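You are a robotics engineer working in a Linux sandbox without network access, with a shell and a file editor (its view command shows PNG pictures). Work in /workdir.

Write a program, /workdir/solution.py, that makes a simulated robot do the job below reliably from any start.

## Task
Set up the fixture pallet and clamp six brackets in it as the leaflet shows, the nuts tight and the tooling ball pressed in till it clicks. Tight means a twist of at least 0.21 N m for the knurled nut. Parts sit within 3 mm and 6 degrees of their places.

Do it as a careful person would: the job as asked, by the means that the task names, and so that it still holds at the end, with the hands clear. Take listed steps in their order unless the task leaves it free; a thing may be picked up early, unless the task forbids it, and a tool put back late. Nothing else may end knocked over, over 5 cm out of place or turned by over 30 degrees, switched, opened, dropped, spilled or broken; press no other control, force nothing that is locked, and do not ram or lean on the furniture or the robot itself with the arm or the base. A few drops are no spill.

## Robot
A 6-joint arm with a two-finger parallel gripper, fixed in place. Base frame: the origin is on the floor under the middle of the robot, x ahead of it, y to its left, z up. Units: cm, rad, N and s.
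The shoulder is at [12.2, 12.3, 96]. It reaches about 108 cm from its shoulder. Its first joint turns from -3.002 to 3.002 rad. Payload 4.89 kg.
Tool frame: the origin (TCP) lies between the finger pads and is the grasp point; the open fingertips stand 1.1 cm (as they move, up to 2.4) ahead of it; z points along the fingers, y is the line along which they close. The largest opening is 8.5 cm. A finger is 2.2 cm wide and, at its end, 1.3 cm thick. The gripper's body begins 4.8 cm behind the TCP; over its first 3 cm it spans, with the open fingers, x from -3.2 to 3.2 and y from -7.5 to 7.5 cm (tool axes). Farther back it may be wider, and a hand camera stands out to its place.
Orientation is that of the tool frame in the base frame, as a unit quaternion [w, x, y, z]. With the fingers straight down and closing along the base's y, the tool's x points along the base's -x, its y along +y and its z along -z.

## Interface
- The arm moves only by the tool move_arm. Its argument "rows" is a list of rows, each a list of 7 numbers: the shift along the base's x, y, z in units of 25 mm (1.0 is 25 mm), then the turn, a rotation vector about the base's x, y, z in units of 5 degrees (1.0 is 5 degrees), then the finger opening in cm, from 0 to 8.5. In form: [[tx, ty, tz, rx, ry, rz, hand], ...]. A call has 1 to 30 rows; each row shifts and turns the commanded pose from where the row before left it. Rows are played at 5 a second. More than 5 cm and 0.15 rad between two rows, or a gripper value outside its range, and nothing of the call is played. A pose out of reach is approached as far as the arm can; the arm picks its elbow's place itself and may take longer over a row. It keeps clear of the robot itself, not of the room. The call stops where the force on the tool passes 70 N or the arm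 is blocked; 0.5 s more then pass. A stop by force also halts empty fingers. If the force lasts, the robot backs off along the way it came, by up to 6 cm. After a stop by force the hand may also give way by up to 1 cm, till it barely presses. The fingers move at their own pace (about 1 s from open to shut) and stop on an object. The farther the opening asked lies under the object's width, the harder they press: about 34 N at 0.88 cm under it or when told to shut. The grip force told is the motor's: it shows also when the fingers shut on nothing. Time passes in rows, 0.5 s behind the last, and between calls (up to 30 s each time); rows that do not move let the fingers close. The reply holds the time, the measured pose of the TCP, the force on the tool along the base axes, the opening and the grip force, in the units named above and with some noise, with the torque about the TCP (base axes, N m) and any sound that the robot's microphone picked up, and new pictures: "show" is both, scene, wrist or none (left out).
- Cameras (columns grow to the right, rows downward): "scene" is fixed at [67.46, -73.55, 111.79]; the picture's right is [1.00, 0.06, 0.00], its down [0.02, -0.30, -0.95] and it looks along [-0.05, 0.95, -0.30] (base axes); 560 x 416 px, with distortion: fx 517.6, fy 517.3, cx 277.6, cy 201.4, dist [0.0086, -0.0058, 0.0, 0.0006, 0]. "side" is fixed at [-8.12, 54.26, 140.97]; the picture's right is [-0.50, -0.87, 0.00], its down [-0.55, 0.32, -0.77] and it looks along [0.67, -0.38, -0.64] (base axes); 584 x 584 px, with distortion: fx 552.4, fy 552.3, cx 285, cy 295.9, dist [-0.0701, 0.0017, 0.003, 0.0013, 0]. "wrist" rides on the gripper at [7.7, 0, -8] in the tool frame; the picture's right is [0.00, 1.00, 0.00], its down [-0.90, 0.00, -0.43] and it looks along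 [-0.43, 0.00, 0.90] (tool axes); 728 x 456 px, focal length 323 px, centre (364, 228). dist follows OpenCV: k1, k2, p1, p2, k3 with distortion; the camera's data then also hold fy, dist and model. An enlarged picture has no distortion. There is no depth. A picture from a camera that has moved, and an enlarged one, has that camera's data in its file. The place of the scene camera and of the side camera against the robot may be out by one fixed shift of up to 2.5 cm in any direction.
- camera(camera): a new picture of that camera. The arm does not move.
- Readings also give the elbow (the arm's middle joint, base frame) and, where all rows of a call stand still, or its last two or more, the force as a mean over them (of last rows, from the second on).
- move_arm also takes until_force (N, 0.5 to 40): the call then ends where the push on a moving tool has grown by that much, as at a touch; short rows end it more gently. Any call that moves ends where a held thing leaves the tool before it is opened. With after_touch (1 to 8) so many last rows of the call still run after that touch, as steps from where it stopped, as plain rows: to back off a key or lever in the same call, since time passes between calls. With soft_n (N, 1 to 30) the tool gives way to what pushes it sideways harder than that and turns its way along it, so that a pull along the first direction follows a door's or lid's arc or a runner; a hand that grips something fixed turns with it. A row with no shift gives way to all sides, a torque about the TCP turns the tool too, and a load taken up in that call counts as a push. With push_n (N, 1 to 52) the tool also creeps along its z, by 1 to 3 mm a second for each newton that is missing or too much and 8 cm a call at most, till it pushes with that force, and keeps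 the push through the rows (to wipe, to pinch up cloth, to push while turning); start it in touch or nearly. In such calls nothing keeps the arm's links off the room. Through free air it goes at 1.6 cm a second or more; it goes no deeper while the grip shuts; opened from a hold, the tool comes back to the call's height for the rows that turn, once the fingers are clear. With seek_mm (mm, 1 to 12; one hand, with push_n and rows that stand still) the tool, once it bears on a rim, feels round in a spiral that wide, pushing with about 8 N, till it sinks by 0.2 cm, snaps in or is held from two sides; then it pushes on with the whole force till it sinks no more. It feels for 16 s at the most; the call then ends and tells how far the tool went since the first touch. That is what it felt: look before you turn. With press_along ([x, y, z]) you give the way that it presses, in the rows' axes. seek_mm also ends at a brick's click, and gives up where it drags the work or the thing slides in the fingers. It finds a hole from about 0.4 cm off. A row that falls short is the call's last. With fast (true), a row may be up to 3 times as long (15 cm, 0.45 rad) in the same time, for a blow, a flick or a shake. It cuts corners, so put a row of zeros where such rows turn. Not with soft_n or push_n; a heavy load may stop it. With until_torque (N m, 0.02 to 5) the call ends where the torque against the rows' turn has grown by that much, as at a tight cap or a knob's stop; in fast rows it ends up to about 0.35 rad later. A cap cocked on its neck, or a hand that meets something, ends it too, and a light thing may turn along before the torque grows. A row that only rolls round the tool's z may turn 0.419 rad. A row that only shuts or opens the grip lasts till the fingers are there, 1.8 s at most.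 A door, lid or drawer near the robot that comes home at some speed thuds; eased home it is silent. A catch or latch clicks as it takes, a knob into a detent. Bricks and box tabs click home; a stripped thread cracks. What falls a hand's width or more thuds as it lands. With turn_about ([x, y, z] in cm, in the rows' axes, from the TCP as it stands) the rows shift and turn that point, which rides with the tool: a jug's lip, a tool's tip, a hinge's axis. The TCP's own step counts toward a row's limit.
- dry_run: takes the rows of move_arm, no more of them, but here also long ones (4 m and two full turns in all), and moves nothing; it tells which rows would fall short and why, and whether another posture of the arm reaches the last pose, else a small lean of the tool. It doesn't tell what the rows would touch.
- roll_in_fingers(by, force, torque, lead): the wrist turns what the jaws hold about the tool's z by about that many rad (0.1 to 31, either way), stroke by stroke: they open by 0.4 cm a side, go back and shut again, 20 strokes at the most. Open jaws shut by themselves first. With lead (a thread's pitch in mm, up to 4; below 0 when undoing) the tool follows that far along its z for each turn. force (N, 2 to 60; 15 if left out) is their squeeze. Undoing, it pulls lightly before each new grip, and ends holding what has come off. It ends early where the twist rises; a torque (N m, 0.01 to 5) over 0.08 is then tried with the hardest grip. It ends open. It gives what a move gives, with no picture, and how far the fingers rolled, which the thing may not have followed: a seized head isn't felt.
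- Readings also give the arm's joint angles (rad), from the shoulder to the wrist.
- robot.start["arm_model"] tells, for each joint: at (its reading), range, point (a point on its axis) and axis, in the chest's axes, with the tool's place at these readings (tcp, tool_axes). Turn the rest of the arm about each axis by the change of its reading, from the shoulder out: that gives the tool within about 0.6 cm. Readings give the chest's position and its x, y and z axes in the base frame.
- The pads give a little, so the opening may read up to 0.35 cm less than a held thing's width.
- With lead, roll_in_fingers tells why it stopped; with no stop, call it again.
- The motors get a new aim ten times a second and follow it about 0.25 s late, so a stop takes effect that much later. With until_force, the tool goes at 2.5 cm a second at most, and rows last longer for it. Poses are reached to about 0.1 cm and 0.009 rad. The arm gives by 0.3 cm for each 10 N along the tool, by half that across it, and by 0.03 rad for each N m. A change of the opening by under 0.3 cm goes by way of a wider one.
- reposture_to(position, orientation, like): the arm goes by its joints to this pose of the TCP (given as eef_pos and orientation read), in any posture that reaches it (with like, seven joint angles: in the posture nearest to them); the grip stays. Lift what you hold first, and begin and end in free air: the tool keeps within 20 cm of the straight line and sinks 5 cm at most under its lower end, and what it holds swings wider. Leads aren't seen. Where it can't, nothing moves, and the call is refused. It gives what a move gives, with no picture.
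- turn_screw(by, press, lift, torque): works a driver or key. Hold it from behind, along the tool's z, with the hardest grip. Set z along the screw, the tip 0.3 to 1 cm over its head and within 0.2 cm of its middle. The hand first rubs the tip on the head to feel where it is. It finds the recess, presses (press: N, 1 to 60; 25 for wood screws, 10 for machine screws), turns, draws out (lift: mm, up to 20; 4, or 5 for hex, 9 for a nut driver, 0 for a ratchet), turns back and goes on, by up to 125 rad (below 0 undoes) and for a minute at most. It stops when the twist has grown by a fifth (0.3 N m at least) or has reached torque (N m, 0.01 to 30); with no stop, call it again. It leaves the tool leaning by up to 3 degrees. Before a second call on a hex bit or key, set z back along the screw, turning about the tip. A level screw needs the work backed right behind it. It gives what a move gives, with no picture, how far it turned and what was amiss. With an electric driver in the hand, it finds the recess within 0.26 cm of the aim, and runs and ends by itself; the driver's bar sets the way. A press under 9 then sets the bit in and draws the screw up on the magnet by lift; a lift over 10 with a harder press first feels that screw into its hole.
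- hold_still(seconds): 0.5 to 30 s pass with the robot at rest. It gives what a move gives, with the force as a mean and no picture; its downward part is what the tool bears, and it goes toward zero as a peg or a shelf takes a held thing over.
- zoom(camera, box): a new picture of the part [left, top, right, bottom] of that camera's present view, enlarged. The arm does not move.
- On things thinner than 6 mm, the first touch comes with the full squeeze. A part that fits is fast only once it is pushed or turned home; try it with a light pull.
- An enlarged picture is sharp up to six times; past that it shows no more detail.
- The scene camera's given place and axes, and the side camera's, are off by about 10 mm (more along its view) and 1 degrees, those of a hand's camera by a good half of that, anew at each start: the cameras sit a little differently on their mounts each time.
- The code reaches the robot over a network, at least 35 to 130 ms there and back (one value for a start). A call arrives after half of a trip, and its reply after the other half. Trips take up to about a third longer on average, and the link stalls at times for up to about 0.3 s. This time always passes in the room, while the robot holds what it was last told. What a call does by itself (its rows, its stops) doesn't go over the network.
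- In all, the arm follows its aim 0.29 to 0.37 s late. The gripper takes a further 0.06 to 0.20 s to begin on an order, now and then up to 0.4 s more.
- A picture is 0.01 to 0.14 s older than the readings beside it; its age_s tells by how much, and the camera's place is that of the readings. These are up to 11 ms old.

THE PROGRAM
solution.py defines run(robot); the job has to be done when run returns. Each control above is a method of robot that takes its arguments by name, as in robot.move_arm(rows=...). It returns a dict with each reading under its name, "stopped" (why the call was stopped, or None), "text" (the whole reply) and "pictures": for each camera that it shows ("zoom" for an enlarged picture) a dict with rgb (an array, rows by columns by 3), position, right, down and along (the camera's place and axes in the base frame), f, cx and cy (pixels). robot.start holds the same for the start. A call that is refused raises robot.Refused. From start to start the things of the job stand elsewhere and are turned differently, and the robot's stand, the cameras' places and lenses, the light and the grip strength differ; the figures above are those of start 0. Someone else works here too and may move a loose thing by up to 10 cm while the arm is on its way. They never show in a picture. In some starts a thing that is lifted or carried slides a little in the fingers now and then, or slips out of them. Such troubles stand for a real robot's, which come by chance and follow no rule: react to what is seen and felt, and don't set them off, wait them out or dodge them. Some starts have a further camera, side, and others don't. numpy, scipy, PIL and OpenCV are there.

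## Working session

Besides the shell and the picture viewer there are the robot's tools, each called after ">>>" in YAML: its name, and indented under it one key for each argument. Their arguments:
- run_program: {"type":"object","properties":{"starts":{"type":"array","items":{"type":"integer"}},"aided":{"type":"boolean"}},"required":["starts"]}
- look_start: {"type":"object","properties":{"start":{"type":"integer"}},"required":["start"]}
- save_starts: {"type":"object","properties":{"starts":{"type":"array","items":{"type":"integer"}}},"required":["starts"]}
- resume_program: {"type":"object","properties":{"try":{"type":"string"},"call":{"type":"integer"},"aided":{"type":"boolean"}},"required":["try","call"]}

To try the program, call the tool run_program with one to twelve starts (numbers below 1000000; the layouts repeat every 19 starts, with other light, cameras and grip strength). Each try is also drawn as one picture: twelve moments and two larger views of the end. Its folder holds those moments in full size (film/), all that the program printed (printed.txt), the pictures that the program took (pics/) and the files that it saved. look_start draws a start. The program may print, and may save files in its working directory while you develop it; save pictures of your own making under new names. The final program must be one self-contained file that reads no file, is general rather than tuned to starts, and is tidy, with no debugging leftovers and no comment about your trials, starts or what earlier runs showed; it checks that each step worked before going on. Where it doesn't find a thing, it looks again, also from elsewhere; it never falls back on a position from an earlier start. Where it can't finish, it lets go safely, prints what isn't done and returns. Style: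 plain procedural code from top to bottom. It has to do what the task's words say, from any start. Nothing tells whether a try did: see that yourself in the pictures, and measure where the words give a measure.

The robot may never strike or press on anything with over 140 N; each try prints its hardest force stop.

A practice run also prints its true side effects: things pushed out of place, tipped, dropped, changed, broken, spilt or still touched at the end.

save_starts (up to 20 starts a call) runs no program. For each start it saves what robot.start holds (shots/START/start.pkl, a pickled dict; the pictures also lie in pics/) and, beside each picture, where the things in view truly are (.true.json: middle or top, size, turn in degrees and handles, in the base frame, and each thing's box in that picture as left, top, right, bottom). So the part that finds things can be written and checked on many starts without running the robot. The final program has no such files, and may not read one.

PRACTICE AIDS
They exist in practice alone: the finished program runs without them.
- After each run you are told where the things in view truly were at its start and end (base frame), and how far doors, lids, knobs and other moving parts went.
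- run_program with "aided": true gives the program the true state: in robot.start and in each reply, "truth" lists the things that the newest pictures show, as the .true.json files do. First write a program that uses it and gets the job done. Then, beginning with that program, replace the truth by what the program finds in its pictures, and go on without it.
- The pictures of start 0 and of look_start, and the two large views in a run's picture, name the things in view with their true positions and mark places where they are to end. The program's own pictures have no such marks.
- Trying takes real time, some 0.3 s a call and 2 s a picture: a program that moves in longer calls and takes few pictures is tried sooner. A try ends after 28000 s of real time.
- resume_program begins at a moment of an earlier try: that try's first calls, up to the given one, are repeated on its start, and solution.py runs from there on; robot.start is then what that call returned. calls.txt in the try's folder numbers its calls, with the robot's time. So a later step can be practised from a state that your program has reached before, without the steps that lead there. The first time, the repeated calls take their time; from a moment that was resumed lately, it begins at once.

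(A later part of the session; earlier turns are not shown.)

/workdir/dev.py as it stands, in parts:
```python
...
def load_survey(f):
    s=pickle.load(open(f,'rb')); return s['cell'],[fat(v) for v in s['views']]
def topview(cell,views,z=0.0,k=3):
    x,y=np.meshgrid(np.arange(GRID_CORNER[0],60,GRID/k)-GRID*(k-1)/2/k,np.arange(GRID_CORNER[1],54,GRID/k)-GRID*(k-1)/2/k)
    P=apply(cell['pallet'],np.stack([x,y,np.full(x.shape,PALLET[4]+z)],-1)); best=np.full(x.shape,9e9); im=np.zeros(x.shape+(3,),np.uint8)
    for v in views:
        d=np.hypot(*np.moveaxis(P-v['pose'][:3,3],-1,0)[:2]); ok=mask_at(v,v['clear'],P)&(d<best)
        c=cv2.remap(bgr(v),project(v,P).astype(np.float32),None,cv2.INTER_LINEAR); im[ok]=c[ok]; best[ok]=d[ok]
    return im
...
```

```bash
cd /workdir; cat src/f_survey.py src/g_pick.py
```

```text
# ---------------------------------------------------------------- finding the loose parts

GRID, GRID_CORNER = 0.4, (-68, -22)
COUNT = {"nest": 3, "nut": 3, "strap": 3, "bracket": 6, "washer": 3, "ball": 1}    # the easiest to see first
COLOUR = {"nest": "orange", "bracket": "light", "strap": "dark", "washer": "grey", "nut": "red", "ball": "shiny"}
TURNS = {"nest": np.radians(np.arange(0, 180, 6)), "bracket": np.radians(np.arange(0, 180, 9)),
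         "strap": np.radians(np.arange(0, 180, 9))}
SURE, LIKELY = 0.55, 0.35
FLOORS = {"washer": (1.7, 0.8, 0.0)}    # above the bench: on a peg, on the pegs' plate, on the bench


def bench_grid(cell, height):
    """Points at a height above the bench, in rows and columns along the pallet's axes."""
    x, y = np.meshgrid(np.arange(GRID_CORNER[0], 60, GRID), np.arange(GRID_CORNER[1], 54, GRID))
    return apply(cell["pallet"], np.stack([x, y, np.full(x.shape, PALLET[4] + height)], -1))


def grid_index(cell, points):
    """The columns and rows of the grid under some points."""
    return np.rint((apply(inverse(cell["pallet"]), points)[..., :2] - GRID_CORNER) / GRID).astype(np.int32)


def colour_share(views, points, names):
    """For each point, the share of the pictures showing it that have one of these colours there."""
    votes = seen = 0.0
    for view in views:
        clear = view["clear"]
        votes = votes + mask_at(view, clear & np.any([colours(view)[name] for name in names], 0), points)
        seen = seen + mask_at(view, clear, points)
    return (votes / np.maximum(seen, 1)).astype(np.float32)


def bench_area(cell, views):
    """The cells of the grid that lie on the green bench, whatever stands on them."""
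    green = (colour_share(views, bench_grid(cell, 0), ["green"]) > 0.6).astype(np.uint8)
    green = cv2.morphologyEx(green, cv2.MORPH_OPEN, disc(5))
    area = np.zeros_like(green)
    if green.any():
        cv2.fillConvexPoly(area, cv2.convexHull(cv2.findNonZero(green)), 1)
    return area


def body_points(model):
    """Points well inside a model's outline."""
    points = np.vstack([edge[0] for edge in model["edges"]])
    return model["middle"] + 0.7 * (points[::len(points) // 60 + 1] - model["middle"])


def best_views(views, model, pose, count):
    """The pictures that show a part whole and largest."""
    points = apply(pose, model["middle"] + 1.6 * (body_points(model) - model["middle"]))
    shown = [mask_at(view, view["clear"], points).mean() for view in views]
    order = sorted(range(len(views)), key=lambda k: -shown[k] ** 3 * pixels_per_cm(views[k], pose))
    return [views[k] for k in order[:count] if shown[k] > max(0.5, 0.85 * max(shown))]


def likeness(views, kind, pose, slack):
    """From 0 to 1: how well the pictures show this part at this pose, by its edges and its colour."""
    model = MODELS[kind]
    points = apply(pose, body_points(model))
    tinted = np.mean([colour_share([view], points, [COLOUR[kind]]).mean() for view in views])
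    return np.mean([agreement(view, model, pose, slack) for view in views]) * min(1.0, tinted / 0.6)


def fit_near(views, kind, place):
    """The part of a kind that suits the pictures best near a place: (likeness, pose)."""
    model = MODELS[kind]
    pose = flat_pose(*(place - model["middle"]))
    chosen = best_views(views, model, pose, 2 if kind in TURNS else 3)
    if not chosen:
        return 0.0, pose
    score, pose = search(chosen, model, pose, *((3.0, TURNS[kind], 0.3) if kind in TURNS else (1.6, [0], 0.12)))
    if score < 0.22:
        return 0.0, pose
    chosen = best_views(views, model, pose, 3) or chosen
    pose = refine(chosen, model, pose, (0.5, 0.5, 0.3, 0.1 if kind in TURNS else 1e-4), (0.5, 0.3, 0.2))
    return likeness(chosen, kind, pose, 0.12), pose


def find_parts(cell, views, wanted):
    """The loose parts that the pictures show: for each kind a list of (likeness, pose), the likeliest first."""
    foot = bench_grid(cell, 0)
    x, y = np.moveaxis(apply(inverse(cell["pallet"]), foot)[..., :2], -1, 0)
    room = (bench_area(cell, views) > 0) & ((np.abs(x) > PALLET[1]) | (y < PALLET[2]) | (y > PALLET[3]))
    things = room & (colour_share(views, foot, ["green", "blue"]) < 0.3)
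    bulky = cv2.morphologyEx(things.astype(np.uint8), cv2.MORPH_OPEN, disc(int(4.5 / GRID)), borderValue=0)
    room = cv2.erode(room.astype(np.uint8), disc(2))
    prior = room * (1 - cv2.dilate(bulky, disc(3))) * (1.3 - cv2.GaussianBlur(things.astype(np.float32), (0, 0), 2 / GRID))
    parts = {}
    for kind, count in wanted.items():
        found, size = [], np.array(SIZE[kind][:2])
        for floor in FLOORS.get(kind, (0.0,)):
            points = bench_grid(cell, floor + MODELS[kind]["middle"][2])
            share = cv2.GaussianBlur(colour_share(views, points, [COLOUR[kind]]), (0, 0), 0.25 * size.min() / GRID)
            merit = (share > (0.55 if kind in TURNS else 0.7)) * share * (prior + room * (kind in ("nest", "nut")))
            while merit.max() > 0 and sum(score > SURE for score, _ in found) < count:
                place = points.reshape(-1, 3)[merit.argmax()]
                merit[np.hypot(*np.moveaxis(points - place, -1, 0)[:2]) < (2.6 if kind in TURNS else 1.5)] = 0
                score, pose = fit_near(views, kind, place)
                pose = raised(pose, max(0.0, cell["bench"] - pose[2, 3]))
                rivals = [item for item in found if span(pose[:3, 3], item[1][:3, 3]) < 0.8 * size.min()]
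                if score > max([LIKELY] + [item[0] for item in rivals]):
                    found = [item for item in found if all(item is not rival for rival in rivals)] + [(score, pose)]
                if score > SURE:
                    covered = (np.abs(apply(inverse(pose), foot)[..., :2]) < size / 2 + 0.5).all(-1)
                    merit[covered] = prior[covered] = 0
        parts[kind] = sorted(found, key=lambda item: -item[0])
    return parts


def still_needed(cell):
    return {kind: count - sum(kind == other for other, _ in cell["placed"]) for kind, count in COUNT.items()}


def known_pieces(cell, but=None):
    """The corners of the convex pieces of the pallet and of every known part, save the one at the pose given."""
    things = [("pallet", cell["pallet"])] + cell["placed"]
    things += [(kind, pose) for kind, found in cell["loose"].items() for _, pose in found[:still_needed(cell)[kind]]]
    return [apply(pose, corners) for kind, pose in things for corners in MODELS[kind]["pieces"]
            if but is None or kind == "pallet" or np.linalg.norm(pose[:3, 3] - but[:3, 3]) > 1.5]


def other_heights(cell, views):
    """How high anything else may stand on each cell: space is free where bare bench or a known thing shows through."""
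    through = []
    for view in views:
        through.append((colours(view)["bare"] | silhouette(view, known_pieces(cell), 4)) & view["clear"])
    area = bench_area(cell, views)
    filled = np.maximum.accumulate(area.any(1)[:, None] | (area > 0), 0)
    heights, levels = np.zeros(area.shape, np.float32), (0.2, 0.7, 1.3, 2, 3, 4, 5.5, 7, 9, 12, 16, 22)
    for level, above in zip(levels, levels[1:]):
        points = bench_grid(cell, level)[filled]
        filled[filled] = ~np.any([mask_at(view, mask, points) for view, mask in zip(views, through)], 0)
        heights[filled] = above
    return cv2.morphologyEx(heights, cv2.MORPH_OPEN, np.ones((2, 2), np.uint8))


def survey(cell, again):
    """Look over the whole bench for the parts that are still needed; each new look is from other places."""
    views, (dx, dy, distance) = [], ((0, 0, 38), (7, 5, 33), (-6, -4, 33), (3, 9, 42))[again % 4]
    for x, y, lean in ((-42, 5, -0.35), (-15, 5, -0.35), (10, 5, -0.35), (30, 5, -0.35),
                       (30, 27, 0.05), (8, 27, 0.05), (-16, 27, 0.05), (-42, 27, 0.05)):
        pose = viewpoint(cell, apply(cell["pallet"], (x + dx, y + dy, PALLET[4])), distance, lean + 0.02 * dy * (y > 10))
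        if views:
            move(cell, [pose], 0, rest=2)
        else:
            travel(cell, pose, 0)
        views.append(wide_view(cell))
    cell["loose"] = find_parts(cell, views, still_needed(cell))
    cell["others"] = other_heights(cell, views)
    cell["green"] = (bench_area(cell, views) > 0) & (colour_share(views, bench_grid(cell, 0), ["blue"]) < 0.3)


# ---------------------------------------------------------------- choosing a grasp

# A grip: the hand's possible headings in the part's frame, the part's width between the fingers, the grip's middle,
# how far the fingertips go past that middle, how low they may go, and whether the part can be fitted with this grip.
ALONG_X, ALONG_Y, ANY = np.array([0, np.pi]), np.array([-0.5, 0.5]) * np.pi, np.arange(24) * np.pi / 12
BOSS_FLATS = (np.arange(8) + 0.5) * np.pi / 4
GRIPS = {"nest": [(BOSS_FLATS, 1.7, (0, 0, 2.4), 1.05, 1.32, True)],
         "bracket": [(ALONG_X, 5.8, (0, 0, 3.44), 1.7, 0.9, True), (ALONG_X, 5.8, (0, 0, 3.44), 0.85, 0.9, True),
                     (ALONG_Y, 0.8, (0, 0, 2.3), 1.0, 0.9, False)],
         "strap": [(ALONG_X, 2.78, (0, 0, 0.6), 0.48, 0.12, True), (ALONG_Y, 7.6, (0, 0, 0.4), 0.28, 0.12, False),
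                   (ALONG_X, 2.78, (1.6, 0, 0.6), 0.48, 0.12, False), (ALONG_X, 2.78, (-1.6, 0, 0.6), 0.48, 0.12, False)],
         "washer": [(ANY, 2.37, (0, 0, 0.3), 0.75, -0.45, True)],
         "nut": [(ANY, 2.95, (0, 0, 1.2), 1.03, 0.15, True)],
         "ball": [(ANY, 1.57, (0, 0, 2.0), 0.52, 1.3, True)]}
LEANS = np.radians([0, 10, 20, 30, 38, -10, -20, -30, -40, -50])
STAND_OFF = 5.5


def obstacle_maps(cell, pose):
    """Height maps of what stands round a part, widened by two margins, each with the cost of touching it."""
    known = np.zeros_like(cell["others"])
    for corners in sorted(known_pieces(cell, pose), key=lambda corners: corners[:, 2].max()):
        cv2.fillConvexPoly(known, cv2.convexHull(grid_index(cell, corners)), corners[:, 2].max() - cell["bench"])
    floor, others = pose[2, 3] - cell["bench"], cell["others"]
    if floor > 0.6:
        others = np.where(others > floor + 5.5, others, 0).astype(np.float32)
    return [(known, 10), (cv2.dilate(known, disc(1)), 3), (cv2.dilate(known, disc(3)), 0.4),
            (others, 3), (cv2.dilate(others, disc(2)), 0.4)]


def clash(cell, maps, points):
    """The cost of having the hand's points there."""
    columns, rows = grid_index(cell, points).T
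    rows, columns = rows.clip(0, maps[0][0].shape[0] - 1), columns.clip(0, maps[0][0].shape[1] - 1)
    above = points[:, 2] - cell["bench"]
    cost = 100.0 * (above.min() < 0.03)
    for heights, weight in maps:
        cost += weight * np.clip(2 * (heights[rows, columns] - above).max(), 0, 1)
    return cost


def placings(cell, kind, target, held):
    """The ways round that the part may sit at its target and the arm can put it there, the easiest first."""
    turns = (0, np.pi) if kind != "bracket" else (0,)
    poses = [target @ flat_pose(0, 0, 0, turn) for turn in turns]
    poses = [pose for pose in poses if reachable(cell, raised(pose, 9) @ inverse(held), 0.5)]
    return sorted(poses, key=lambda pose: abs(posture(cell, pose @ inverse(held))[1]))


def plan_grasp(cell, kind, pose, target, tried):
    """The cheapest grasp of a part, or None; a grasp that is not fit for placing serves to move the part first."""
    maps, best = obstacle_maps(cell, pose), {"cost": 50.0}
    on_peg = kind == "washer" and pose[2, 3] > cell["bench"] + 1.4
    for lean in LEANS:
        for number, (headings, width, middle, past, lowest, fit) in enumerate(GRIPS[kind]):
            fit = fit and lean == 0
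            base_cost = 0.3 * number + 2.0 * (not fit) + abs(lean)
            if base_cost > best["cost"]:
                continue
            lowest = lowest if on_peg else max(lowest, 0.12)
            past = min(past, (middle[2] - lowest - 1.1 * abs(np.sin(lean))) / np.cos(lean))
            for room in (1.5, 0.7):
                opening = min(OPEN, width + room)
                points = np.vstack([hand_points(opening), hand_points(width)])
                for heading in headings + (yaw_of(pose) if kind in TURNS else bearing_of(cell, pose[:3, 3])):
                    tool = tool_pose(apply(pose, middle), heading, lean) @ flat_pose(0, 0, past - finger_reach(width))
                    if not (reachable(cell, tool, 0.6) and reachable(cell, raised(tool, 3), 0.3)):
                        continue
                    held = inverse(tool) @ (pose if kind in TURNS else flat_pose(*pose[:3, 3], heading))
                    if fit and not placings(cell, kind, target, held):
                        continue
                    cost = base_cost + 0.35 * (room < 1) + 0.04 * abs(posture(cell, tool)[1])
                    cost += 0.08 * np.linalg.norm(difference(tool, cell["tool"])[3:]) * (span(tool[:3, 3], cell["tool"][:3, 3]) < 6)
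                    cost += 4.0 * sum((np.abs(difference(tool, other)) < (0.6, 0.6, 0.4, 0.3, 0.3, 0.3)).all() for other in tried)
                    if cost < best["cost"]:
                        cost += clash(cell, maps, apply(tool, points))
                    if cost < best["cost"]:
                        best = {"cost": cost, "tool": tool, "held": held, "width": width, "opening": opening, "fit": fit}
    return best if "tool" in best else None


# ---------------------------------------------------------------- picking a part up

def look_closely(cell, kind, pose):
    """Measure a loose part from just above it; gives its pose, or None if it is not there."""
    model = MODELS[kind]
    view = close_view(cell, apply(pose, model["middle"]), max(SIZE[kind]) / 2 + 1.4)
    pose = search([view], model, pose, 1.2, np.radians(np.arange(-12, 13, 3)) if kind in TURNS else [0], 0.08)[1]
    pose = refine([view], model, pose, (0.3, 0.3, 0.1, 0.05 if kind in TURNS else 1e-4), (0.3, 0.2, 0.1, 0.06))
    if likeness([view], kind, pose, 0.05) < 0.5:
        return None
    if pose[2, 3] < cell["bench"] + 0.15:
        pose = refine([view], model, raised(pose, cell["bench"] - pose[2, 3]), (0.3, 0.3, 1e-4, 1e-4), (0.1, 0.06))
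    if kind == "bracket":
        ends = [pose, pose @ flat_pose(0, 0, 0, np.pi)]
        pose = max(ends, key=lambda end: agreement(view, MODELS["bores"], end, 0.06))
    return pose


def backed_off(cell, tool):
    """The pose from which a grasp is approached."""
    for distance in (STAND_OFF, 4.0):
        pose = tool @ flat_pose(0, 0, -distance)
        if reachable(cell, pose, 0.3):
            break
    return pose


def let_go(cell, opening):
    move(cell, [], opening, rest=3)
    move(cell, [backed_off(cell, cell["aim"])], stride=1.5, rest=1)


def holding(cell, grasp):
    return -0.4 < cell["gap"] - grasp["width"] < 0.3 and cell["reply"]["grip_force"] > 8


def pick(cell, kind, pose, target, tried):
    """Look at a part from above, take it and lift it; gives the grasp, or None."""
    grasp = plan_grasp(cell, kind, pose, target, tried)
    for _ in range(3):
        if grasp is None or travel(cell, backed_off(cell, grasp["tool"]), grasp["opening"]):
            return None
        seen = look_closely(cell, kind, pose)
        if seen is None:
            return None
        hover, pose = grasp["tool"], seen
        grasp = plan_grasp(cell, kind, pose, target, tried)
        if grasp and (np.abs(difference(grasp["tool"], hover)) < (1.5, 1.5, 1.5, 0.3, 0.3, 0.3)).all():
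            break
    else:
        return None
    move(cell, [grasp["tool"] @ flat_pose(0, 0, -4.5)], grasp["opening"], rest=1)
    move(cell, [grasp["tool"] @ flat_pose(0, 0, -0.6)], stride=0.5, until_force=6) or move(
        cell, [grasp["tool"]], stride=0.2, rest=1, until_force=6)
    if np.linalg.norm(difference(grasp["tool"], cell["tool"])[:3]) < 0.4:
        settle(cell, grasp["tool"])
        move(cell, [], 0, rest=2)
        if holding(cell, grasp):
            grasp["held"] = inverse(cell["tool"]) @ grasp["tool"] @ grasp["held"]
            move(cell, [raised(cell["aim"], 3)], stride=1)
            return grasp
    tried.append(grasp["tool"])
    let_go(cell, grasp["opening"])
    return None


def set_down(cell, kind, grasp):
    """Stand the held part on a free spot of the bench where it is easy to take; gives its pose, or None."""
    pose = cell["tool"] @ grasp["held"]
    maps = obstacle_maps(cell, flat_pose(0, 0, cell["bench"]))
    free = (maps[0][0] + cell["others"] == 0) & cell["green"]
    room, spots = GRID * cv2.distanceTransform(free.astype(np.uint8), cv2.DIST_L2, 5), bench_grid(cell, 0)
    points, best = hand_points(grasp["opening"]), (np.inf, None)
    for spot, clear in zip(spots[::3, ::3].reshape(-1, 3), room[::3, ::3].ravel()):
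        spare = clear - np.hypot(*SIZE[kind][:2]) / 2
        if spare < 0.3 or not reachable(cell, tool_pose(spot + 8 * UP, bearing_of(cell, spot)), 4):
            continue
        for turn in (0, -0.8, 0.8, -1.6, 1.6):
            cost = 3 / min(spare, 4.0) + 0.01 * span(spot, pose[:3, 3]) + 0.1 * abs(turn)
            place = flat_pose(*spot, yaw_of(pose) + bearing_of(cell, spot) - bearing_of(cell, pose[:3, 3]) + turn)
            tool = place @ inverse(grasp["held"])
            if cost < best[0] and reachable(cell, tool):
                best = min(best, (cost + clash(cell, maps, apply(tool, points)), place), key=lambda item: item[0])
    place = best[1]
    if place is None or travel(cell, raised(place, 2.5) @ inverse(grasp["held"])) or not measure_held(cell, kind, grasp):
        return None
    move(cell, [raised(place, 1) @ inverse(grasp["held"])], stride=0.5, until_force=6) or move(
        cell, [raised(place, -0.3) @ inverse(grasp["held"])], stride=0.15, until_force=4)
    let_go(cell, grasp["opening"])
    return place


def measure_held(cell, kind, grasp):
    """Measure how the part lies in the fingers, in which it may have slid or swung; False if it is gone."""
    if not holding(cell, grasp):
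        return False
    model, best = MODELS[kind], (0.0, grasp["held"])
    view = close_view(cell, apply(cell["tool"] @ grasp["held"], model["middle"]) - 0.4 * UP, max(SIZE[kind]) / 2 + 1.0)
    down = -cell["tool"][2, :3]
    for pitch, twist in [(0, 0), (-0.15, 0), (0.15, 0)] + [(0, -0.1), (0, 0.1)] * (kind == "nest"):
        for slide in (0, 0.3, 0.6, 0.9, 1.2, -0.3, -0.6):
            start = shifted(grasp["held"], np.r_[slide * down, 0, pitch, twist])
            held = shifted(start, fit_edges(model, lambda v: [(view, view["tool"] @ shifted(start, v))],
                                            (0.3, 0.2, 0.3, 0.02, 0.08, 0.03), (0.35, 0.25, 0.15, 0.08, 0.05)))
            best = max(best, (agreement(view, model, view["tool"] @ held, 0.04), held), key=lambda item: item[0])
            if best[0] > 0.7:
                break
        if best[0] > 0.6:
            break
    if best[0] > 0.4:
        grasp["held"] = inverse(cell["tool"]) @ view["tool"] @ best[1]
    return True
```

```bash
cd /workdir; cat src/h_place.py dev_log.py dev_fast.py dev.py ev.sh lg.sh t14.py
```

```text
# ---------------------------------------------------------------- fitting a part

# Heights in the pallet's frame: of a seated part's underside, of the first thing that it meets on its way down,
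# and of what the fingertips would meet.
SEAT = {"nest": 0.0, "bracket": 0.8, "strap": 3.8, "washer": 5.0, "nut": 5.6, "ball": 0.25}
ENTRY = {"nest": STUD_TOP, "bracket": 1.2, "strap": STUD_TOP, "washer": STUD_TOP, "nut": STUD_TOP, "ball": BUSH[2]}
TIP_FLOOR = {"nest": 0.0, "bracket": 1.2, "strap": 3.0, "washer": 5.0, "nut": 5.0, "ball": BUSH[2]}
NUT_PITCH_MM, NUT_TWIST = 1.25, 0.33


def targets(cell):
    """Every part and its place, in the leaflet's order."""
    places = [("nest", x, 0, 0) for x in STUDS]
    places += [("bracket", x + side, 0, 0) for x in STUDS for side in (-2.4, 2.4)]
    places += [("strap", x, 0, 0) for x in STUDS]
    places += [(kind, x, 0, np.pi / 2) for kind in ("washer", "nut") for x in STUDS]
    places += [("ball", *BUSH[:2], np.pi / 2)]
    return [(kind, cell["pallet"] @ flat_pose(x, y, SEAT[kind], yaw)) for kind, x, y, yaw in places]


def height_left(cell, grasp, target):
    """How far the held part is above its seat."""
    return (cell["tool"] @ grasp["held"])[2, 3] - target[2, 3]


def lower(cell, grasp, target, height, force):
    """Lower the held part towards a height above its seat, until it presses with the force."""
    goal = raised(target, height) @ inverse(grasp["held"])
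    return move(cell, [raised(cell["aim"], goal[2, 3] - cell["aim"][2, 3])], stride=0.3, until_force=force)


def line_up(cell, grasp, pose):
    """Bring the held part to a pose, as exactly as the arm can."""
    goal = pose @ inverse(grasp["held"])
    move(cell, [goal], stride=0.8, rest=1, until_force=10)
    settle(cell, goal)


def insert(cell, kind, grasp, target):
    """Put the held part in its place; False if it will not go there or has left the fingers."""
    entry = ENTRY[kind] - SEAT[kind]
    if travel(cell, raised(target, entry + 2.2) @ inverse(grasp["held"])):
        return False
    for attempt in range(5):
        if not measure_held(cell, kind, grasp):
            return False
        aside = flat_pose(0.09 * np.cos(2.2 * attempt), 0.09 * np.sin(2.2 * attempt), 0) if attempt > 1 else np.eye(4)
        line_up(cell, grasp, raised(target @ aside, entry + 0.4))
        tips = (cell["tool"][2, 3] - finger_reach(grasp["width"])) - height_left(cell, grasp, target) - cell["pallet"][2, 3]
        stop_at = max(-0.3, TIP_FLOOR[kind] + 0.05 - tips)
        enough = {"nut": entry + 0.1, "ball": entry - 0.5}.get(kind, max(stop_at, 0) + 0.15)
        if kind == "nest":
            if not lower(cell, grasp, target, entry - 1.0, 8) or height_left(cell, grasp, target) < entry - 0.5:
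                lower(cell, grasp, target, 1.1, 25)
                if not measure_held(cell, kind, grasp):
                    return False
                if abs(difference(cell["tool"] @ grasp["held"], target)[5]) > 0.012:
                    line_up(cell, grasp, raised(target, 1.1))
        lower(cell, grasp, target, stop_at, 8)
        if height_left(cell, grasp, target) > enough and not measure_held(cell, kind, grasp):
            return False
        if height_left(cell, grasp, target) > entry + 0.6:
            return False
        if enough < height_left(cell, grasp, target) < entry - 0.5:
            lower(cell, grasp, target, stop_at, 18)
        if height_left(cell, grasp, target) < enough + 0.35 * (kind == "nest"):
            return holding(cell, grasp)
        move(cell, [raised(cell["aim"], max(0.5, entry + 1.0 - height_left(cell, grasp, target)))], stride=0.8, rest=1)
    return False


def tighten(cell):
    """Run the nut down in the fingers until it takes the twist; True if it did."""
    for _ in range(5):
        reply = note(cell, cell["robot"].roll_in_fingers(by=31, force=15, torque=NUT_TWIST, lead=NUT_PITCH_MM))
        cell["aim"] = cell["tool"]
        if reply["stopped"]:
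            return True
    return False


def press_home(cell, grasp, target):
    """Press the ball into the bush until it clicks; True if it was heard."""
    for force in (15, 22, 30):
        move(cell, [raised(cell["aim"], -1.5)], stride=0.1, until_force=force)
        if "heard" in cell["reply"]["text"]:
            return True
    return False


def measure_seat(cell, kind, target):
    """The pose of the part that is at a target under the hand; None if none is to be seen there."""
    model, best = MODELS[kind], (0.45, None)
    view = close_view(cell, apply(target, model["middle"]), max(SIZE[kind]) / 2 + 0.8)
    add_screens(view, [apply(pose, corners) for other, pose in cell["placed"] for corners in MODELS[other]["pieces"]
                       if span(pose[:3, 3], target[:3, 3]) < 8])
    play = 0.15 if kind == "bracket" else 0.05
    for height in (0, 0.4, 0.8):
        pose = raised(target, height)
        if height and kind in TURNS:
            pose = search([view], model, pose, 0.2, np.radians(np.arange(-90, 90, 2)), 0.08)[1]
        pose = refine([view], model, pose, (play, play, 0.2, 0.02 if kind in TURNS else 1e-4), (0.3, 0.2, 0.1, 0.06))
        best = max(best, (likeness([view], kind, pose, 0.05), pose), key=lambda item: item[0])
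        if best[0] > 0.8:
            break
    return best[1]


def fit_part(cell, kind, target):
    """Fetch a part of a kind and fit it at the target; True once it is seen to sit there."""
    tried, looks = [], 0
    for _ in range(8):
        if not cell["loose"][kind]:
            looks += 1
            if looks > 2:
                return False
            survey(cell, looks)
            continue
        score, pose = cell["loose"][kind].pop(0)
        grasp = pick(cell, kind, pose, target, tried)
        if grasp is None:
            if score > SURE:
                cell["loose"][kind] = []
            continue
        if not grasp["fit"]:
            place = set_down(cell, kind, grasp)
            cell["loose"][kind] = [] if place is None else [(1.0, place)] + cell["loose"][kind]
            continue
        place = placings(cell, kind, target, grasp["held"])[0]
        done = insert(cell, kind, grasp, place)
        if not done and holding(cell, grasp):
            place = set_down(cell, kind, grasp)
            cell["loose"][kind] = [] if place is None else [(1.0, place)] + cell["loose"][kind]
            continue
        if done and kind == "nut":
            done = tighten(cell)
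        if done and kind == "ball":
            done = press_home(cell, grasp, place)
        let_go(cell, grasp["width"] + 1.2)
        found = measure_seat(cell, kind, place)
        if found is None:
            cell["loose"][kind] = []
        elif kind in ("nut", "ball") or (np.abs(difference(found, place)) < (0.2, 0.2, 0.2, 1, 1, 0.06)).all():
            cell["placed"].append((kind, target))
            return True
        else:
            cell["loose"][kind].insert(0, (1.0, found))
    return False


def run(robot):
    cell = open_cell(robot)
    pallet = find_pallet(cell)
    if pallet is None or not calibrate(cell, pallet):
        print("Not done: the pallet was not found.")
        return
    survey(cell, 0)
    for kind, target in targets(cell):
        if not fit_part(cell, kind, target):
            print("Not done:", still_needed(cell))
            break
    move(cell, [raised(cell["aim"], 10)], rest=1)


# ======== development logging (not part of the final program)
import pickle,builtins,time as _time,traceback
LOG=open('log.txt','w'); np.set_printoptions(precision=2,suppress=True,linewidth=170)
G={'n':0,'pic':0,'t':0,'view':None,'surveys':0,'t0':_time.time(),'truth':None}
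def log(*a): builtins.print('%4d'%G['n'],*a,file=LOG,flush=True)
def deg(d): return None if d is None else np.r_[d[:3],np.degrees(d[3:])]
class Count:
    def __init__(s,r): s.r=r; s.start=r.start; s.Refused=r.Refused
    def __getattr__(s,k):
        def f(**kw):
            G['n']+=1; r=getattr(s.r,k)(**kw)
            if r.get('truth'): G['truth']=r['truth']
            st=r.get('stopped'); h=[l for l in r['text'].split('\n') if l.startswith('heard')]
            if k=='roll_in_fingers': log('     ROLL',[l for l in r['text'].split('\n') if l.split(':')[0] not in('orientation','joint angles','elbow','chest position','chest axes','time_s')])
            elif (st and 'changed by as much' not in st) or h: log('     !!',k,st,h,r.get('eef_pos'),r.get('finger_gap'),r.get('wrist_force'))
            return r
        return f
def slim(v): return {k:v[k] for k in ('f','pose','centre','tool','gains')}|{'png':cv2.imencode('.png',v['rgb'])[1],'gap':v.get('gap')}
def shot(model,pose,name):
    view=G['view']; im=np.ascontiguousarray(view['rgb'][...,::-1]).copy()
    if pose is not None:
        for p in seen_edges(view,model,pose)[1]: cv2.circle(im,tuple((p*16).astype(int)),14,(255,0,255),-1,cv2.LINE_AA,4)
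    cv2.imwrite('d%04d_%s.jpg'%(G['n'],name),im)
    pickle.dump((slim(view),pose),open('d%04d_%s.pkl'%(G['n'],name),'wb'))
def wrapped(name):
    def deco(f):
        old=globals()[name]; globals()[name]=lambda *a,**k: f(old,*a,**k)
    return deco
def inP(cell,pose): q=inverse(cell['pallet'])@pose; return np.r_[q[:3,3],np.degrees(yaw_of(q))]
@wrapped('make_view')
def _(old,cell,*a,**k): v=old(cell,*a,**k); v['gap']=cell['gap']; G['view']=v; return v
@wrapped('calibrate')
def _(old,cell,p): r=old(cell,p); log('calibrate',r,r and cell['pallet'][:3,3],r and np.degrees(yaw_of(cell['pallet']))); return r
@wrapped('find_parts')
def _(old,cell,views,wanted):
    G['surveys']+=1; pickle.dump(dict(cell={k:v for k,v in cell.items() if k not in('robot','reply','lens')},views=[slim(v) for v in views]),open('survey%d.pkl'%G['surveys'],'wb'))
    t=_time.time(); r=old(cell,views,wanted); log('SURVEY %.0fs'%(_time.time()-t))
    for k,L in r.items():
        if wanted[k]: log('   ',k,' '.join('%.2f@%s'%(s,inP(cell,p).round(1).tolist()) for s,p in L[:wanted[k]+2]))
    return r
@wrapped('plan_grasp')
def _(old,cell,kind,pose,*a):
    r=old(cell,kind,pose,*a)
    if r is None or r['cost']>0.3: log('   plan',kind,inP(cell,pose),r and 'cost %.2f fit %s open %.1f lean %.0f posture %s'%(r['cost'],r['fit'],r['opening'],np.degrees(np.arccos(min(1,-r['tool'][2,2]))),np.array(posture(cell,r['tool']))))
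    return r
@wrapped('look_closely')
def _(old,cell,kind,pose):
    r=old(cell,kind,pose); shot(MODELS[kind],pose if r is None else r,kind+'_look')
    log('   look',kind,'NOT THERE %s'%inP(cell,pose) if r is None else '%s %.2f moved %s'%(inP(cell,r),likeness([G['view']],kind,r,.05),deg(difference(r,pose))[[0,1,2,5]]), [round(agreement(G['view'],MODELS['bores'],r@flat_pose(0,0,0,t),.06),2) for t in (0,np.pi)] if kind=='bracket' and r is not None else ''); return r
@wrapped('measure_held')
def _(old,cell,kind,grasp):
    h=grasp['held']; r=old(cell,kind,grasp)
    if r:
        p=cell['tool']@grasp['held']; d=deg(difference(grasp['held'],h)); shot(MODELS[kind],p,kind+'_held')
        log('   held %.2f'%agreement(G['view'],MODELS[kind],p,.04),d,'SLID' if np.abs(d[:3]).max()>.25 or np.abs(d[3:]).max()>3 else '')
    else: log('   held GONE gap',cell['gap'])
    return r
@wrapped('lower')
def _(old,cell,grasp,target,height,force):
    a=deg(difference(cell['tool']@grasp['held'],target)); r=old(cell,grasp,target,height,force); log('   lower',force,bool(r),'from',a[:2],'to',deg(difference(cell['tool']@grasp['held'],target)),cell['reply']['wrist_force']); return r
@wrapped('measure_seat')
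def _(old,cell,kind,target):
    r=old(cell,kind,target); p=target if r is None else r; shot(MODELS[kind],p,kind+'_seat'); log('   seat',None if r is None else deg(difference(r,target)),'%.2f'%likeness([G['view']],kind,p,.05)); return r
for _n in ('pick','insert','set_down','tighten','press_home'):
    @wrapped(_n)
    def _(old,cell,*a,_n=_n):
        r=old(cell,*a)
        if r is None or r is False or _n=='set_down': log('  ',_n,'->',r if r is None or r is False else inP(cell,r),'gap',cell['gap'])
        return r
@wrapped('fit_part')
def _(old,cell,kind,target):
    log('==',kind,inP(cell,target),'sim %.0f real %.0f'%(cell['reply']['time_s'],_time.time()-G['t0'])); r=old(cell,kind,target)
    if not r: log('FAILED',kind)
    return r
@wrapped('run')
def _(old,robot):
    try: old(Count(robot))
    except Exception: log(traceback.format_exc()); raise
    log('END real %.0f'%(_time.time()-G['t0']))
def tighten(cell): return True
@wrapped('fit_part')
def _(old,cell,kind,target):
    if not old(cell,kind,target):
        cell['placed'].append((kind,target)); G['fails']=G.get('fails',0)+1
    return G.get('fails',0)<2
@wrapped('measure_held')
def _(old,cell,kind,grasp):
    r=old(cell,kind,grasp)
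    if not r: cv2.imwrite('d%04d_%s_gone.jpg'%(G['n'],kind),wide_view(cell)['rgb'][...,::-1])
    return r
@wrapped('move')
def _(old,cell,*a,**k):
    g=cell['gap']; f=cell['reply']['grip_force']; r=old(cell,*a,**k)
    if f>8 and g>.5 and cell['opening']==0 and abs(cell['gap']-g)>.3: log('     gap change',g,cell['gap'],'at',inP(cell,cell['tool']),r)
    return r
import json,cv2,numpy as np,glob,os
for _f in sorted(glob.glob('/workdir/src/*.py')): exec(compile(open(_f).read(),_f,'exec'))
np.set_printoptions(precision=3,suppress=True,linewidth=170)
def rawview(f):
    f=f[:-4] if f.endswith('.png') else f
    c=json.load(open(f+'.json')); P=np.eye(4)
    P[:3,:3]=Rotation.from_matrix(np.array([c['right'],c['down'],c['along']]).T).as_matrix(); P[:3,3]=c['position']
    return dict(rgb=np.ascontiguousarray(cv2.imread(f+'.png')[...,::-1]),pose=P,f=c['f'],centre=np.array([c['cx'],c['cy']])-.5,screens=[],name=f,gains=None)
def draw(view,model,pose,im=None,col=(255,0,255),scale=1):
    if im is None: im=cv2.resize(np.ascontiguousarray(view['rgb'][...,::-1]),None,fx=scale,fy=scale,interpolation=cv2.INTER_CUBIC)
    pts,pix,n=seen_edges(view,model,pose)
    for p in pix: cv2.circle(im,tuple((((p+.5)*scale-.5)*16).astype(int)),14,col,-1,cv2.LINE_AA,4)
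    return im
def edge_report(model,scene,reach=0.15):
    """per fixed edge: shift that would fit best"""
    for k,(P,T) in enumerate(model['edges']):
        circle=np.linalg.norm(T.mean(0))<0.1; c=P.mean(0)
        def sc(v): return scene
        A=[];b=[];w=[]
        m=dict(model,edges=[(P,T)],rods=[],balls=[])
        for view,pose in scene:
            pts,pix,n=seen_edges(view,m,pose)
            if not len(pts): continue
            off,cl=match_edges(view,pix,n,max(2,reach*pixels_per_cm(view,pose)))
            ds=[np.tile(e,(len(pts),1)) for e in np.eye(3)]+([unit(pts-c)] if circle else [])
            A.append(np.stack([np.sum((project(view,apply(pose,pts+1e-3*d))-pix)*n,1)/1e-3 for d in ds],1)); b.append(off); w.append(cl)
        if not A: continue
        A=np.vstack(A);b=np.concatenate(b);w=np.concatenate(w); x=np.zeros(A.shape[1])
        for s in (6,3,2,1,1,.7):
            ww=w/(1+((A@x-b)/s)**2)**2; x=np.linalg.solve(A.T@(A*ww[:,None])+np.eye(len(x))*5,A.T@(ww*b))
        print(k,'circle' if circle else 'line',c,('r %.3f'%np.linalg.norm(P[0]-c)) if circle else T[0],'->',c+x[:3],('r %.3f'%(np.linalg.norm(P[0]-c)+x[3])) if circle else '','n %d inl %.2f'%(len(b),ww.mean()))
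def bundle(build,dims,scene_of,spread,reaches,dimspread=None,verbose=True,x0=None):
    """like fit_edges, with the model's dimensions free. dims: dict"""
    names=list(dims); d0=np.array([dims[k] for k in names],float); nd=len(names)
    sp=np.r_[[ (dimspread or {}).get(k,0.3) for k in names],spread]; x=np.zeros(len(sp))
    if x0 is not None: x[nd:]=x0
    B=lambda x: build(**dict(zip(names,d0+x[:nd])))
    def allp(m,view,pose):
        eye=apply(inverse(pose),view['pose'][:3,3]); e=outline(m,eye); return np.vstack([a[0] for a in e])
    for reach in reaches:
        m=B(x); M=[]
        for view,pose in scene_of(x[nd:]):
            pts,pix,n=seen_edges(view,m,pose); A=allp(m,view,pose)
            from scipy.spatial import cKDTree
            idx=cKDTree(A).query(pts)[1]
            rp=max(2,reach*pixels_per_cm(view,pose)); off,cl=match_edges(view,pix,n,rp)
            M.append((idx,pix+off[:,None]*n,n,cl,np.full(len(pts),rp),pts,len(A)))
        def res(x,m=None):
            return np.concatenate([np.sum((project(view,apply(pose,k[5] if m is None else allp(m,view,pose)[k[0]]))-k[1])*k[2],1) for (view,pose),k in zip(scene_of(x[nd:]),M)])
        r=res(x); J=[]
        for j,e in enumerate(np.eye(len(x))):
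            J.append((res(x+1e-6*e,B(x+1e-6*e) if j<nd else None)-r)/1e-6)
        J=np.stack(J,1); cl=np.concatenate([k[3] for k in M]); sc=.3*np.concatenate([k[4] for k in M]); ch=np.zeros(len(x))
        for wd in (2.5,1.5,1,1):
            w=cl/(1+((r+J@ch)/(wd*sc))**2)**2/(3*sc)**2
            H=J.T@(J*w[:,None])+np.diag(sp**-2.); ch=-np.linalg.solve(H,J.T@(w*r)+x/sp**2)
        x=x+ch
    sd=np.sqrt(np.diag(np.linalg.inv(H)))
    if verbose: print({k:'%.3f+-%.3f'%(v,s) for k,v,s in zip(names,d0+x[:nd],sd)},'median miss px %.2f'%np.median(np.abs(r[cl>.5])))
    return B(x),x[nd:]
import pickle,mont
def survey_data(i):
    d=glob.glob(f'/workdir/runs/00[678]_start{i}/survey.pkl')[0]; s=pickle.load(open(d,'rb'))
    T=json.load(open(f'/workdir/shots/{i}/pics/000_scene.true.json'))['things']
    g=balance(s['views'][2]['rgb'])
    for v in s['views']: v['gains']=g; add_screens(v,[apply(v['tool'],c) for c in hand_pieces(8.5)])
    return s['cell'],s['views'],T
def bgr(v): return np.ascontiguousarray(v['rgb'][...,::-1])
def fat(v):
    v=dict(v); v['rgb']=cv2.imdecode(v['png'],1); add_screens(v,[apply(v['tool'],c) for c in hand_pieces(v['gap'])]); return v
def dshot(f):
    v,p=pickle.load(open(f,'rb')); return fat(v),p
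def deg(d): return np.r_[d[:3],np.degrees(d[3:])]
def load_survey(f):
    s=pickle.load(open(f,'rb')); return s['cell'],[fat(v) for v in s['views']]
def topview(cell,views,z=0.0,k=3):
    x,y=np.meshgrid(np.arange(GRID_CORNER[0],60,GRID/k)-GRID*(k-1)/2/k,np.arange(GRID_CORNER[1],54,GRID/k)-GRID*(k-1)/2/k)
    P=apply(cell['pallet'],np.stack([x,y,np.full(x.shape,PALLET[4]+z)],-1)); best=np.full(x.shape,9e9); im=np.zeros(x.shape+(3,),np.uint8)
    for v in views:
        d=np.hypot(*np.moveaxis(P-v['pose'][:3,3],-1,0)[:2]); ok=mask_at(v,v['clear'],P)&(d<best)
        c=cv2.remap(bgr(v),project(v,P).astype(np.float32),None,cv2.INTER_LINEAR); im[ok]=c[ok]; best[ok]=d[ok]
    return im
def heat(h,k=3,shape=None):
    c=cv2.applyColorMap((np.sqrt(np.clip(h/16,0,1))*255).astype(np.uint8),cv2.COLORMAP_JET); c[h==0]=0
    return cv2.resize(c,None,fx=k,fy=k,interpolation=cv2.INTER_NEAREST)
#!/bin/bash
# events of a run: ev.sh 017
for d in runs/$1_start*; do echo "#### $d $(tail -1 $d/log.txt)"; awk '/== /{part=$3} /SLID|GONE|NOT THERE|!!|FAILED|None|False gap|gap change|Error|set_down|NOTE/{ if($0 !~ /heard: snap/) print substr($0,1,'${2:-130}') " <" part ">"}' $d/log.txt; done
#!/bin/bash
# lg.sh run start from to
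awk -v a=$3 -v b=$4 '$1+0>=a && $1+0<=b' runs/$1_start$2/log.txt | grep -v '^ *[0-9]*     [a-z]* 0\.' | sed 's/  */ /g' | cut -c1-${5:-170}
from dev import *
import time
def other2(cell, views):
    pieces, area = known_pieces(cell), bench_area(cell, views)
    filled = np.maximum.accumulate(area.any(1)[:, None] | (area > 0), 0)
    heights, levels = np.zeros(area.shape, np.float32), (0.2, 0.7, 1.3, 2, 3, 4, 5.5, 7, 9, 12, 16, 22)
    for level, above in zip(levels, levels[1:]):
        lower = [c for c in pieces if c[:, 2].max() < cell["bench"] + level]
        for view in views:
            through = (colours(view)["bare"] | silhouette(view, lower, 4)) & view["clear"]
            filled[filled] = ~mask_at(view, through, bench_grid(cell, level)[filled])
        heights[filled] = above
    foot=np.zeros(area.shape,np.uint8)
    for c in pieces: cv2.fillConvexPoly(foot, cv2.convexHull(grid_index(cell, c)), 1)
    heights[cv2.dilate(foot,disc(2))>0]=0
    return cv2.morphologyEx(heights, cv2.MORPH_OPEN, np.ones((2, 2), np.uint8))
rows=[]
for f in ('runs/017_start30/survey1.pkl','runs/017_start34/survey1.pkl'):
    cell,views=load_survey(f); cell['loose']=find_parts(cell,views,still_needed(cell))
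    t=topview(cell,views); a=heat(other_heights(cell,views)); t0=time.time(); b=heat(other2(cell,views)); print(time.time()-t0)
    t=t[:a.shape[0],:a.shape[1]]
    rows.append(np.hstack([np.where(x.any(-1,keepdims=True),(0.35*t+0.65*x).astype(np.uint8),t)[::-1][30:-20,30:-110] for x in (a,b)]))
cv2.imwrite('/tmp/m.png',np.vstack(rows)); print(cell['arm'])
import pickle; s=pickle.load(open('shots/0/start.pkl','rb')); am=s['arm_model']
for k in ('at','range','point','axis'): print(k,np.array(am[k]).round(2).tolist())
print(am['tcp'])
```

```bash
cd /workdir; ./ev.sh 017 150 | cut -c1-170 | head -150
```

```text
#### runs/017_start20  492 END real 1047
 142    pick -> None gap 7.32 <bracket>
 170    held 0.90 [-0.25  0.06  0.22  0.08 -1.73  0.11] SLID <bracket>
 174    set_down -> [-40.4   21.2   -2.2  -64.77] gap 7.33 <bracket>
 263    set_down -> [  17.2    22.4    -2.2  -127.48] gap 4.24 <strap>
 328    held 0.88 [-0.02  0.02  0.08  0.04  4.27  0.04] SLID <washer>
 332    set_down -> [20.8  17.6  -2.2  43.23] gap 3.89 <washer>
 438    set_down -> [19.6  24.8  -2.2  46.36] gap 4.45 <nut>
 484    held 0.65 [-0.12  0.07  0.37  0.42  3.01 -0.01] SLID <ball>
#### runs/017_start21  352 END real 834
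  36    set_down -> None gap 1.65 <nest>
  53      !! move_arm None ['heard: thud'] [72.62, 47.87, 83.09] 3.19 [0.3, -0.7, 1.1] <nest>
 114    pick -> None gap 3.18 <nest>
 132    look nest NOT THERE [-32.37  21.3   -2.18  73.61]  <nest>
 132    pick -> None gap 3.2 <nest>
 132 FAILED nest <nest>
 217    set_down -> [-10.4   15.2   -2.2   28.57] gap 7.36 <bracket>
 234    seat None 0.15 <bracket>
 263    insert -> False gap 5.73 <bracket>
 269    set_down -> [ 6.4  15.2  -2.2   3.57] gap 7.36 <bracket>
 285    insert -> False gap 5.74 <bracket>
 291    set_down -> [ 6.4  15.2  -2.2   3.79] gap 7.38 <bracket>
 304    insert -> False gap 5.74 <bracket>
 310    set_down -> [ 6.4  15.2  -2.2   3.73] gap 7.36 <bracket>
 324    insert -> False gap 5.74 <bracket>
 330    set_down -> [ 6.4  15.2  -2.2   3.84] gap 7.37 <bracket>
 345    insert -> False gap 5.76 <bracket>
 351    set_down -> [ 6.4  15.2  -2.2   3.72] gap 7.36 <bracket>
 351 FAILED bracket <bracket>
#### runs/017_start22  109 END real 376
  38    pick -> None gap 3.19 <nest>
  54    plan nest [ 31.42  37.71  -2.2  130.94] None <nest>
  54    pick -> None gap 0.0 <nest>
  73    plan nest [ 31.32  37.71  -2.2  130.88] None <nest>
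  73    pick -> None gap 3.2 <nest>
  73 FAILED nest <nest>
  89    plan nest [ 31.45  37.72  -2.2  130.96] None <nest>
  89    pick -> None gap 0.0 <nest>
 108    plan nest [ 31.32  37.71  -2.2  130.85] None <nest>
 108    pick -> None gap 3.2 <nest>
 108 FAILED nest <nest>
#### runs/017_start25  428 END real 1051
  37      !! move_arm stopped in row 14: the held thing left the tool; the commanded pose is now the measured one [] [52.06, 43.03, 88.47] 0.0 [0.3, - <nest>
  37      gap change 1.65 0.0 at [ -5.11   6.45  12.24 -55.97] stopped in row 14: the held thing left the tool; the commanded pose is now the measured <nest>
  37    insert -> False gap 0.0 <nest>
  40    seat None 0.00 <nest>
 120    held 0.87 [-0.02  0.11  0.53 -1.76 -0.73  0.15] SLID <bracket>
 179      !! move_arm stopped in row 3: the held thing left the tool; the commanded pose is now the measured one [] [35.4, 52.12, 81.0] 0.0 [-1.0, -0. <bracket>
 179      gap change 5.77 0.0 at [ -23.32    1.13    4.77 -177.04] stopped in row 3: the held thing left the tool; the commanded pose is now the measu <bracket>
 180    held GONE gap 0.0 <bracket>
 181    insert -> False gap 0.0 <bracket>
 184    seat None 0.00 <bracket>
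 275    set_down -> [ 12.4   16.4   -2.2  147.02] gap 4.28 <strap>
 329    held 0.90 [-0.03 -0.01 -0.01  0.04  3.44 -0.11] SLID <washer>
 333    set_down -> [32.8  -2.8  -2.2  38.23] gap 3.91 <washer>
 378    set_down -> [19.6  27.2  -2.2  57.15] gap 4.51 <nut>
#### runs/017_start26  514 END real 1235
  76      !! move_arm stopped in row 3: the held thing left the tool; the commanded pose is now the measured one [] [78.15, 30.2, 82.96] 0.01 [0.3, 0. <nest>
  76    insert -> False gap 0.01 <nest>
  79    seat None 0.00 <nest>
 125    set_down -> [-41.6   29.6   -2.2  135.76] gap 7.32 <bracket>
 155    set_down -> [-11.6   16.4   -2.2  -25.25] gap 2.34 <bracket>
 182    held 0.91 [ 0.02 -0.03  0.34  1.   -0.62 -0.25] SLID <bracket>
 216    held 0.75 [-0.01  0.05  0.36 -0.74 -0.31  0.59] SLID <bracket>
 235    held 0.84 [-0.08  0.16  0.45 -1.19 -3.4   1.16] SLID <bracket>
 239    set_down -> [ -11.6    20.     -2.2  -112.14] gap 7.3 <bracket>
 252    set_down -> [ -11.6    20.     -2.2  -111.57] gap 7.33 <bracket>
 265    set_down -> [ -11.6    20.     -2.2  -111.04] gap 7.29 <bracket>
 279    set_down -> [ -11.6    20.     -2.2  -111.21] gap 7.32 <bracket>
 293    set_down -> [ -11.6    20.     -2.2  -111.16] gap 7.32 <bracket>
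 306    set_down -> [ -11.6    20.     -2.2  -111.14] gap 7.3 <bracket>
 319    set_down -> [ -11.6    20.     -2.2  -110.79] gap 7.32 <bracket>
 335    set_down -> [ -11.6    20.     -2.2  -110.81] gap 7.33 <bracket>
 335 FAILED bracket <bracket>
 416    set_down -> [ 16.    15.2   -2.2  112.23] gap 3.91 <washer>
 440    held 0.87 [ 0.    0.03 -0.07  0.03  3.03 -0.07] SLID <washer>
 444    set_down -> [32.8  -2.8  -2.2  47.41] gap 3.88 <washer>
 467    pick -> None gap 3.87 <washer>
 493    pick -> None gap 3.88 <washer>
 495    look washer NOT THERE [-48.26   1.75  -1.42  45.19]  <washer>
 495    pick -> None gap 3.88 <washer>
 513    look washer NOT THERE [-56.66  12.19  -2.2   45.19]  <washer>
 513    pick -> None gap 3.86 <washer>
 513 FAILED washer <washer>
#### runs/017_start27  366 END real 873
  36      !! move_arm stopped in row 13: the held thing left the tool; the commanded pose is now the measured one [] [43.41, 43.56, 88.37] 0.0 [0.4, 0 <nest>
  36      gap change 1.66 0.0 at [-16.59  10.72  12.16 -80.97] stopped in row 13: the held thing left the tool; the commanded pose is now the measured <nest>
  36    insert -> False gap 0.0 <nest>
  39    seat None 0.00 <nest>
  57    look nest NOT THERE [ 4.84 18.47 -2.2  86.54]  <nest>
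  57    pick -> None gap 3.2 <nest>
 114    look nest NOT THERE [-18.13  16.13  -2.14 101.25]  <nest>
 114    pick -> None gap 3.25 <nest>
 132    look nest NOT THERE [-18.2   16.03  -2.2  102.77]  <nest>
 132    pick -> None gap 3.21 <nest>
 150    look nest NOT THERE [-18.14  16.14  -1.99  99.64]  <nest>
 150    pick -> None gap 3.19 <nest>
 150 FAILED nest <nest>
 166    set_down -> [-42.8   30.8   -2.2  -71.46] gap 7.27 <bracket>
 235      !! move_arm stopped in row 3: the held thing left the tool; the commanded pose is now the measured one [] [24.24, 46.06, 80.97] 0.01 [0.4, - <bracket>
 235      gap change 5.76 0.01 at [-31.93  -1.05   4.76   0.87] stopped in row 3: the held thing left the tool; the commanded pose is now the measured <bracket>
 236    held GONE gap 0.01 <bracket>
 237    insert -> False gap 0.01 <bracket>
 240    seat None 0.02 <bracket>
 271    seat None 0.09 <bracket>
 301    held 0.87 [ 0.02 -0.01 -0.81  0.04  0.01  0.06] SLID <bracket>
 301    insert -> False gap 5.76 <bracket>
 307    set_down -> [ 7.6  15.2  -2.2   4.95] gap 7.36 <bracket>
 320    held 0.84 [ 0.03 -0.05 -0.74  0.76 -0.25 -0.53] SLID <bracket>
 320    insert -> False gap 5.75 <bracket>
 326    set_down -> [ 7.6  15.2  -2.2   5.53] gap 7.38 <bracket>
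 340    held 0.84 [ 0.01 -0.05 -0.95  0.32 -0.48 -0.28] SLID <bracket>
 340    insert -> False gap 5.76 <bracket>
 346    set_down -> [ 7.6  15.2  -2.2   5.18] gap 7.35 <bracket>
 359    held 0.88 [-0.01 -0.03 -0.29  0.45 -0.12 -0.27] SLID <bracket>
 359    insert -> False gap 5.77 <bracket>
 365    set_down -> [ 7.6  15.2  -2.2   5.43] gap 7.29 <bracket>
 365 FAILED bracket <bracket>
#### runs/017_start28  388 END real 859
 190    set_down -> [ -36.8    26.     -2.2  -110.78] gap 2.3 <bracket>
 321    set_down -> [19.6  22.4  -2.2  49.93] gap 4.43 <nut>
 380    held 0.70 [-0.1   0.    0.38 -0.1   3.36 -0.13] SLID <ball>
#### runs/017_start29  553 END real 1248
  76    pick -> None gap 3.18 <nest>
 175    set_down -> [ -11.6    15.2    -2.2  -122.54] gap 2.29 <bracket>
 213    look bracket NOT THERE [-59.26  12.61  -2.18  88.85]  <bracket>
 213    pick -> None gap 7.28 <bracket>
 216    look bracket NOT THERE [  18.46   38.2    -2.2  -166.28]  <bracket>
 216    pick -> None gap 7.28 <bracket>
 216    plan bracket [-63.02  48.2   -2.14 179.85] None <bracket>
 216    pick -> None gap 7.28 <bracket>
 219    look bracket NOT THERE [ 3.42 35.35 -2.2  94.68]  <bracket>
 219    pick -> None gap 7.28 <bracket>
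 237    look bracket NOT THERE [-59.33  12.57  -2.2   88.94]  <bracket>
 237    pick -> None gap 7.26 <bracket>
 279    pick -> None gap 8.47 <strap>
 315    set_down -> [ -6.8   16.4   -2.2  117.97] gap 8.53 <strap>
 427    set_down -> [ 24.4    5.6   -2.2  -54.24] gap 4.43 <nut>
 429    look nut NOT THERE [ 24.4    5.6   -2.2  -54.24]  <nut>
 429    pick -> None gap 4.43 <nut>
 476    set_down -> [19.6  24.8  -2.2  46.32] gap 4.46 <nut>
 492    look nut NOT THERE [24.27  5.7  -2.03 45.09]  <nut>
 492    pick -> None gap 4.5 <nut>
 514    pick -> None gap 4.44 <nut>
 536    pick -> None gap 4.48 <nut>
 536 FAILED nut <nut>
 545    held 0.71 [-0.11  0.04  0.31  0.08  2.84 -0.02] SLID <ball>
#### runs/017_start30  490 END real 1167
  58      gap change 1.66 0.92 at [  -0.24   18.8     4.64 -112.12] None <nest>
  59      !! move_arm stopped in row 3: the held thing left the tool; the commanded pose is now the measured one [] [64.23, 34.16, 82.3] 0.0 [1.0, 1.0 <nest>
```

```bash
cd /workdir; cat > t15.py <<'E'
from dev import *
rows=[]
for s in (21,22,26,30):
    cell,views=load_survey(f'runs/017_start{s}/survey1.pkl')
    t=topview(cell,views,k=3)[::-1][20:-20,20:-90]
    rows.append(t)
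cv2.imwrite('/tmp/m.png',np.vstack([np.hstack(rows[:2]),np.hstack(rows[2:])]))
E
python3 t15.py
```

```text
(no output)
```

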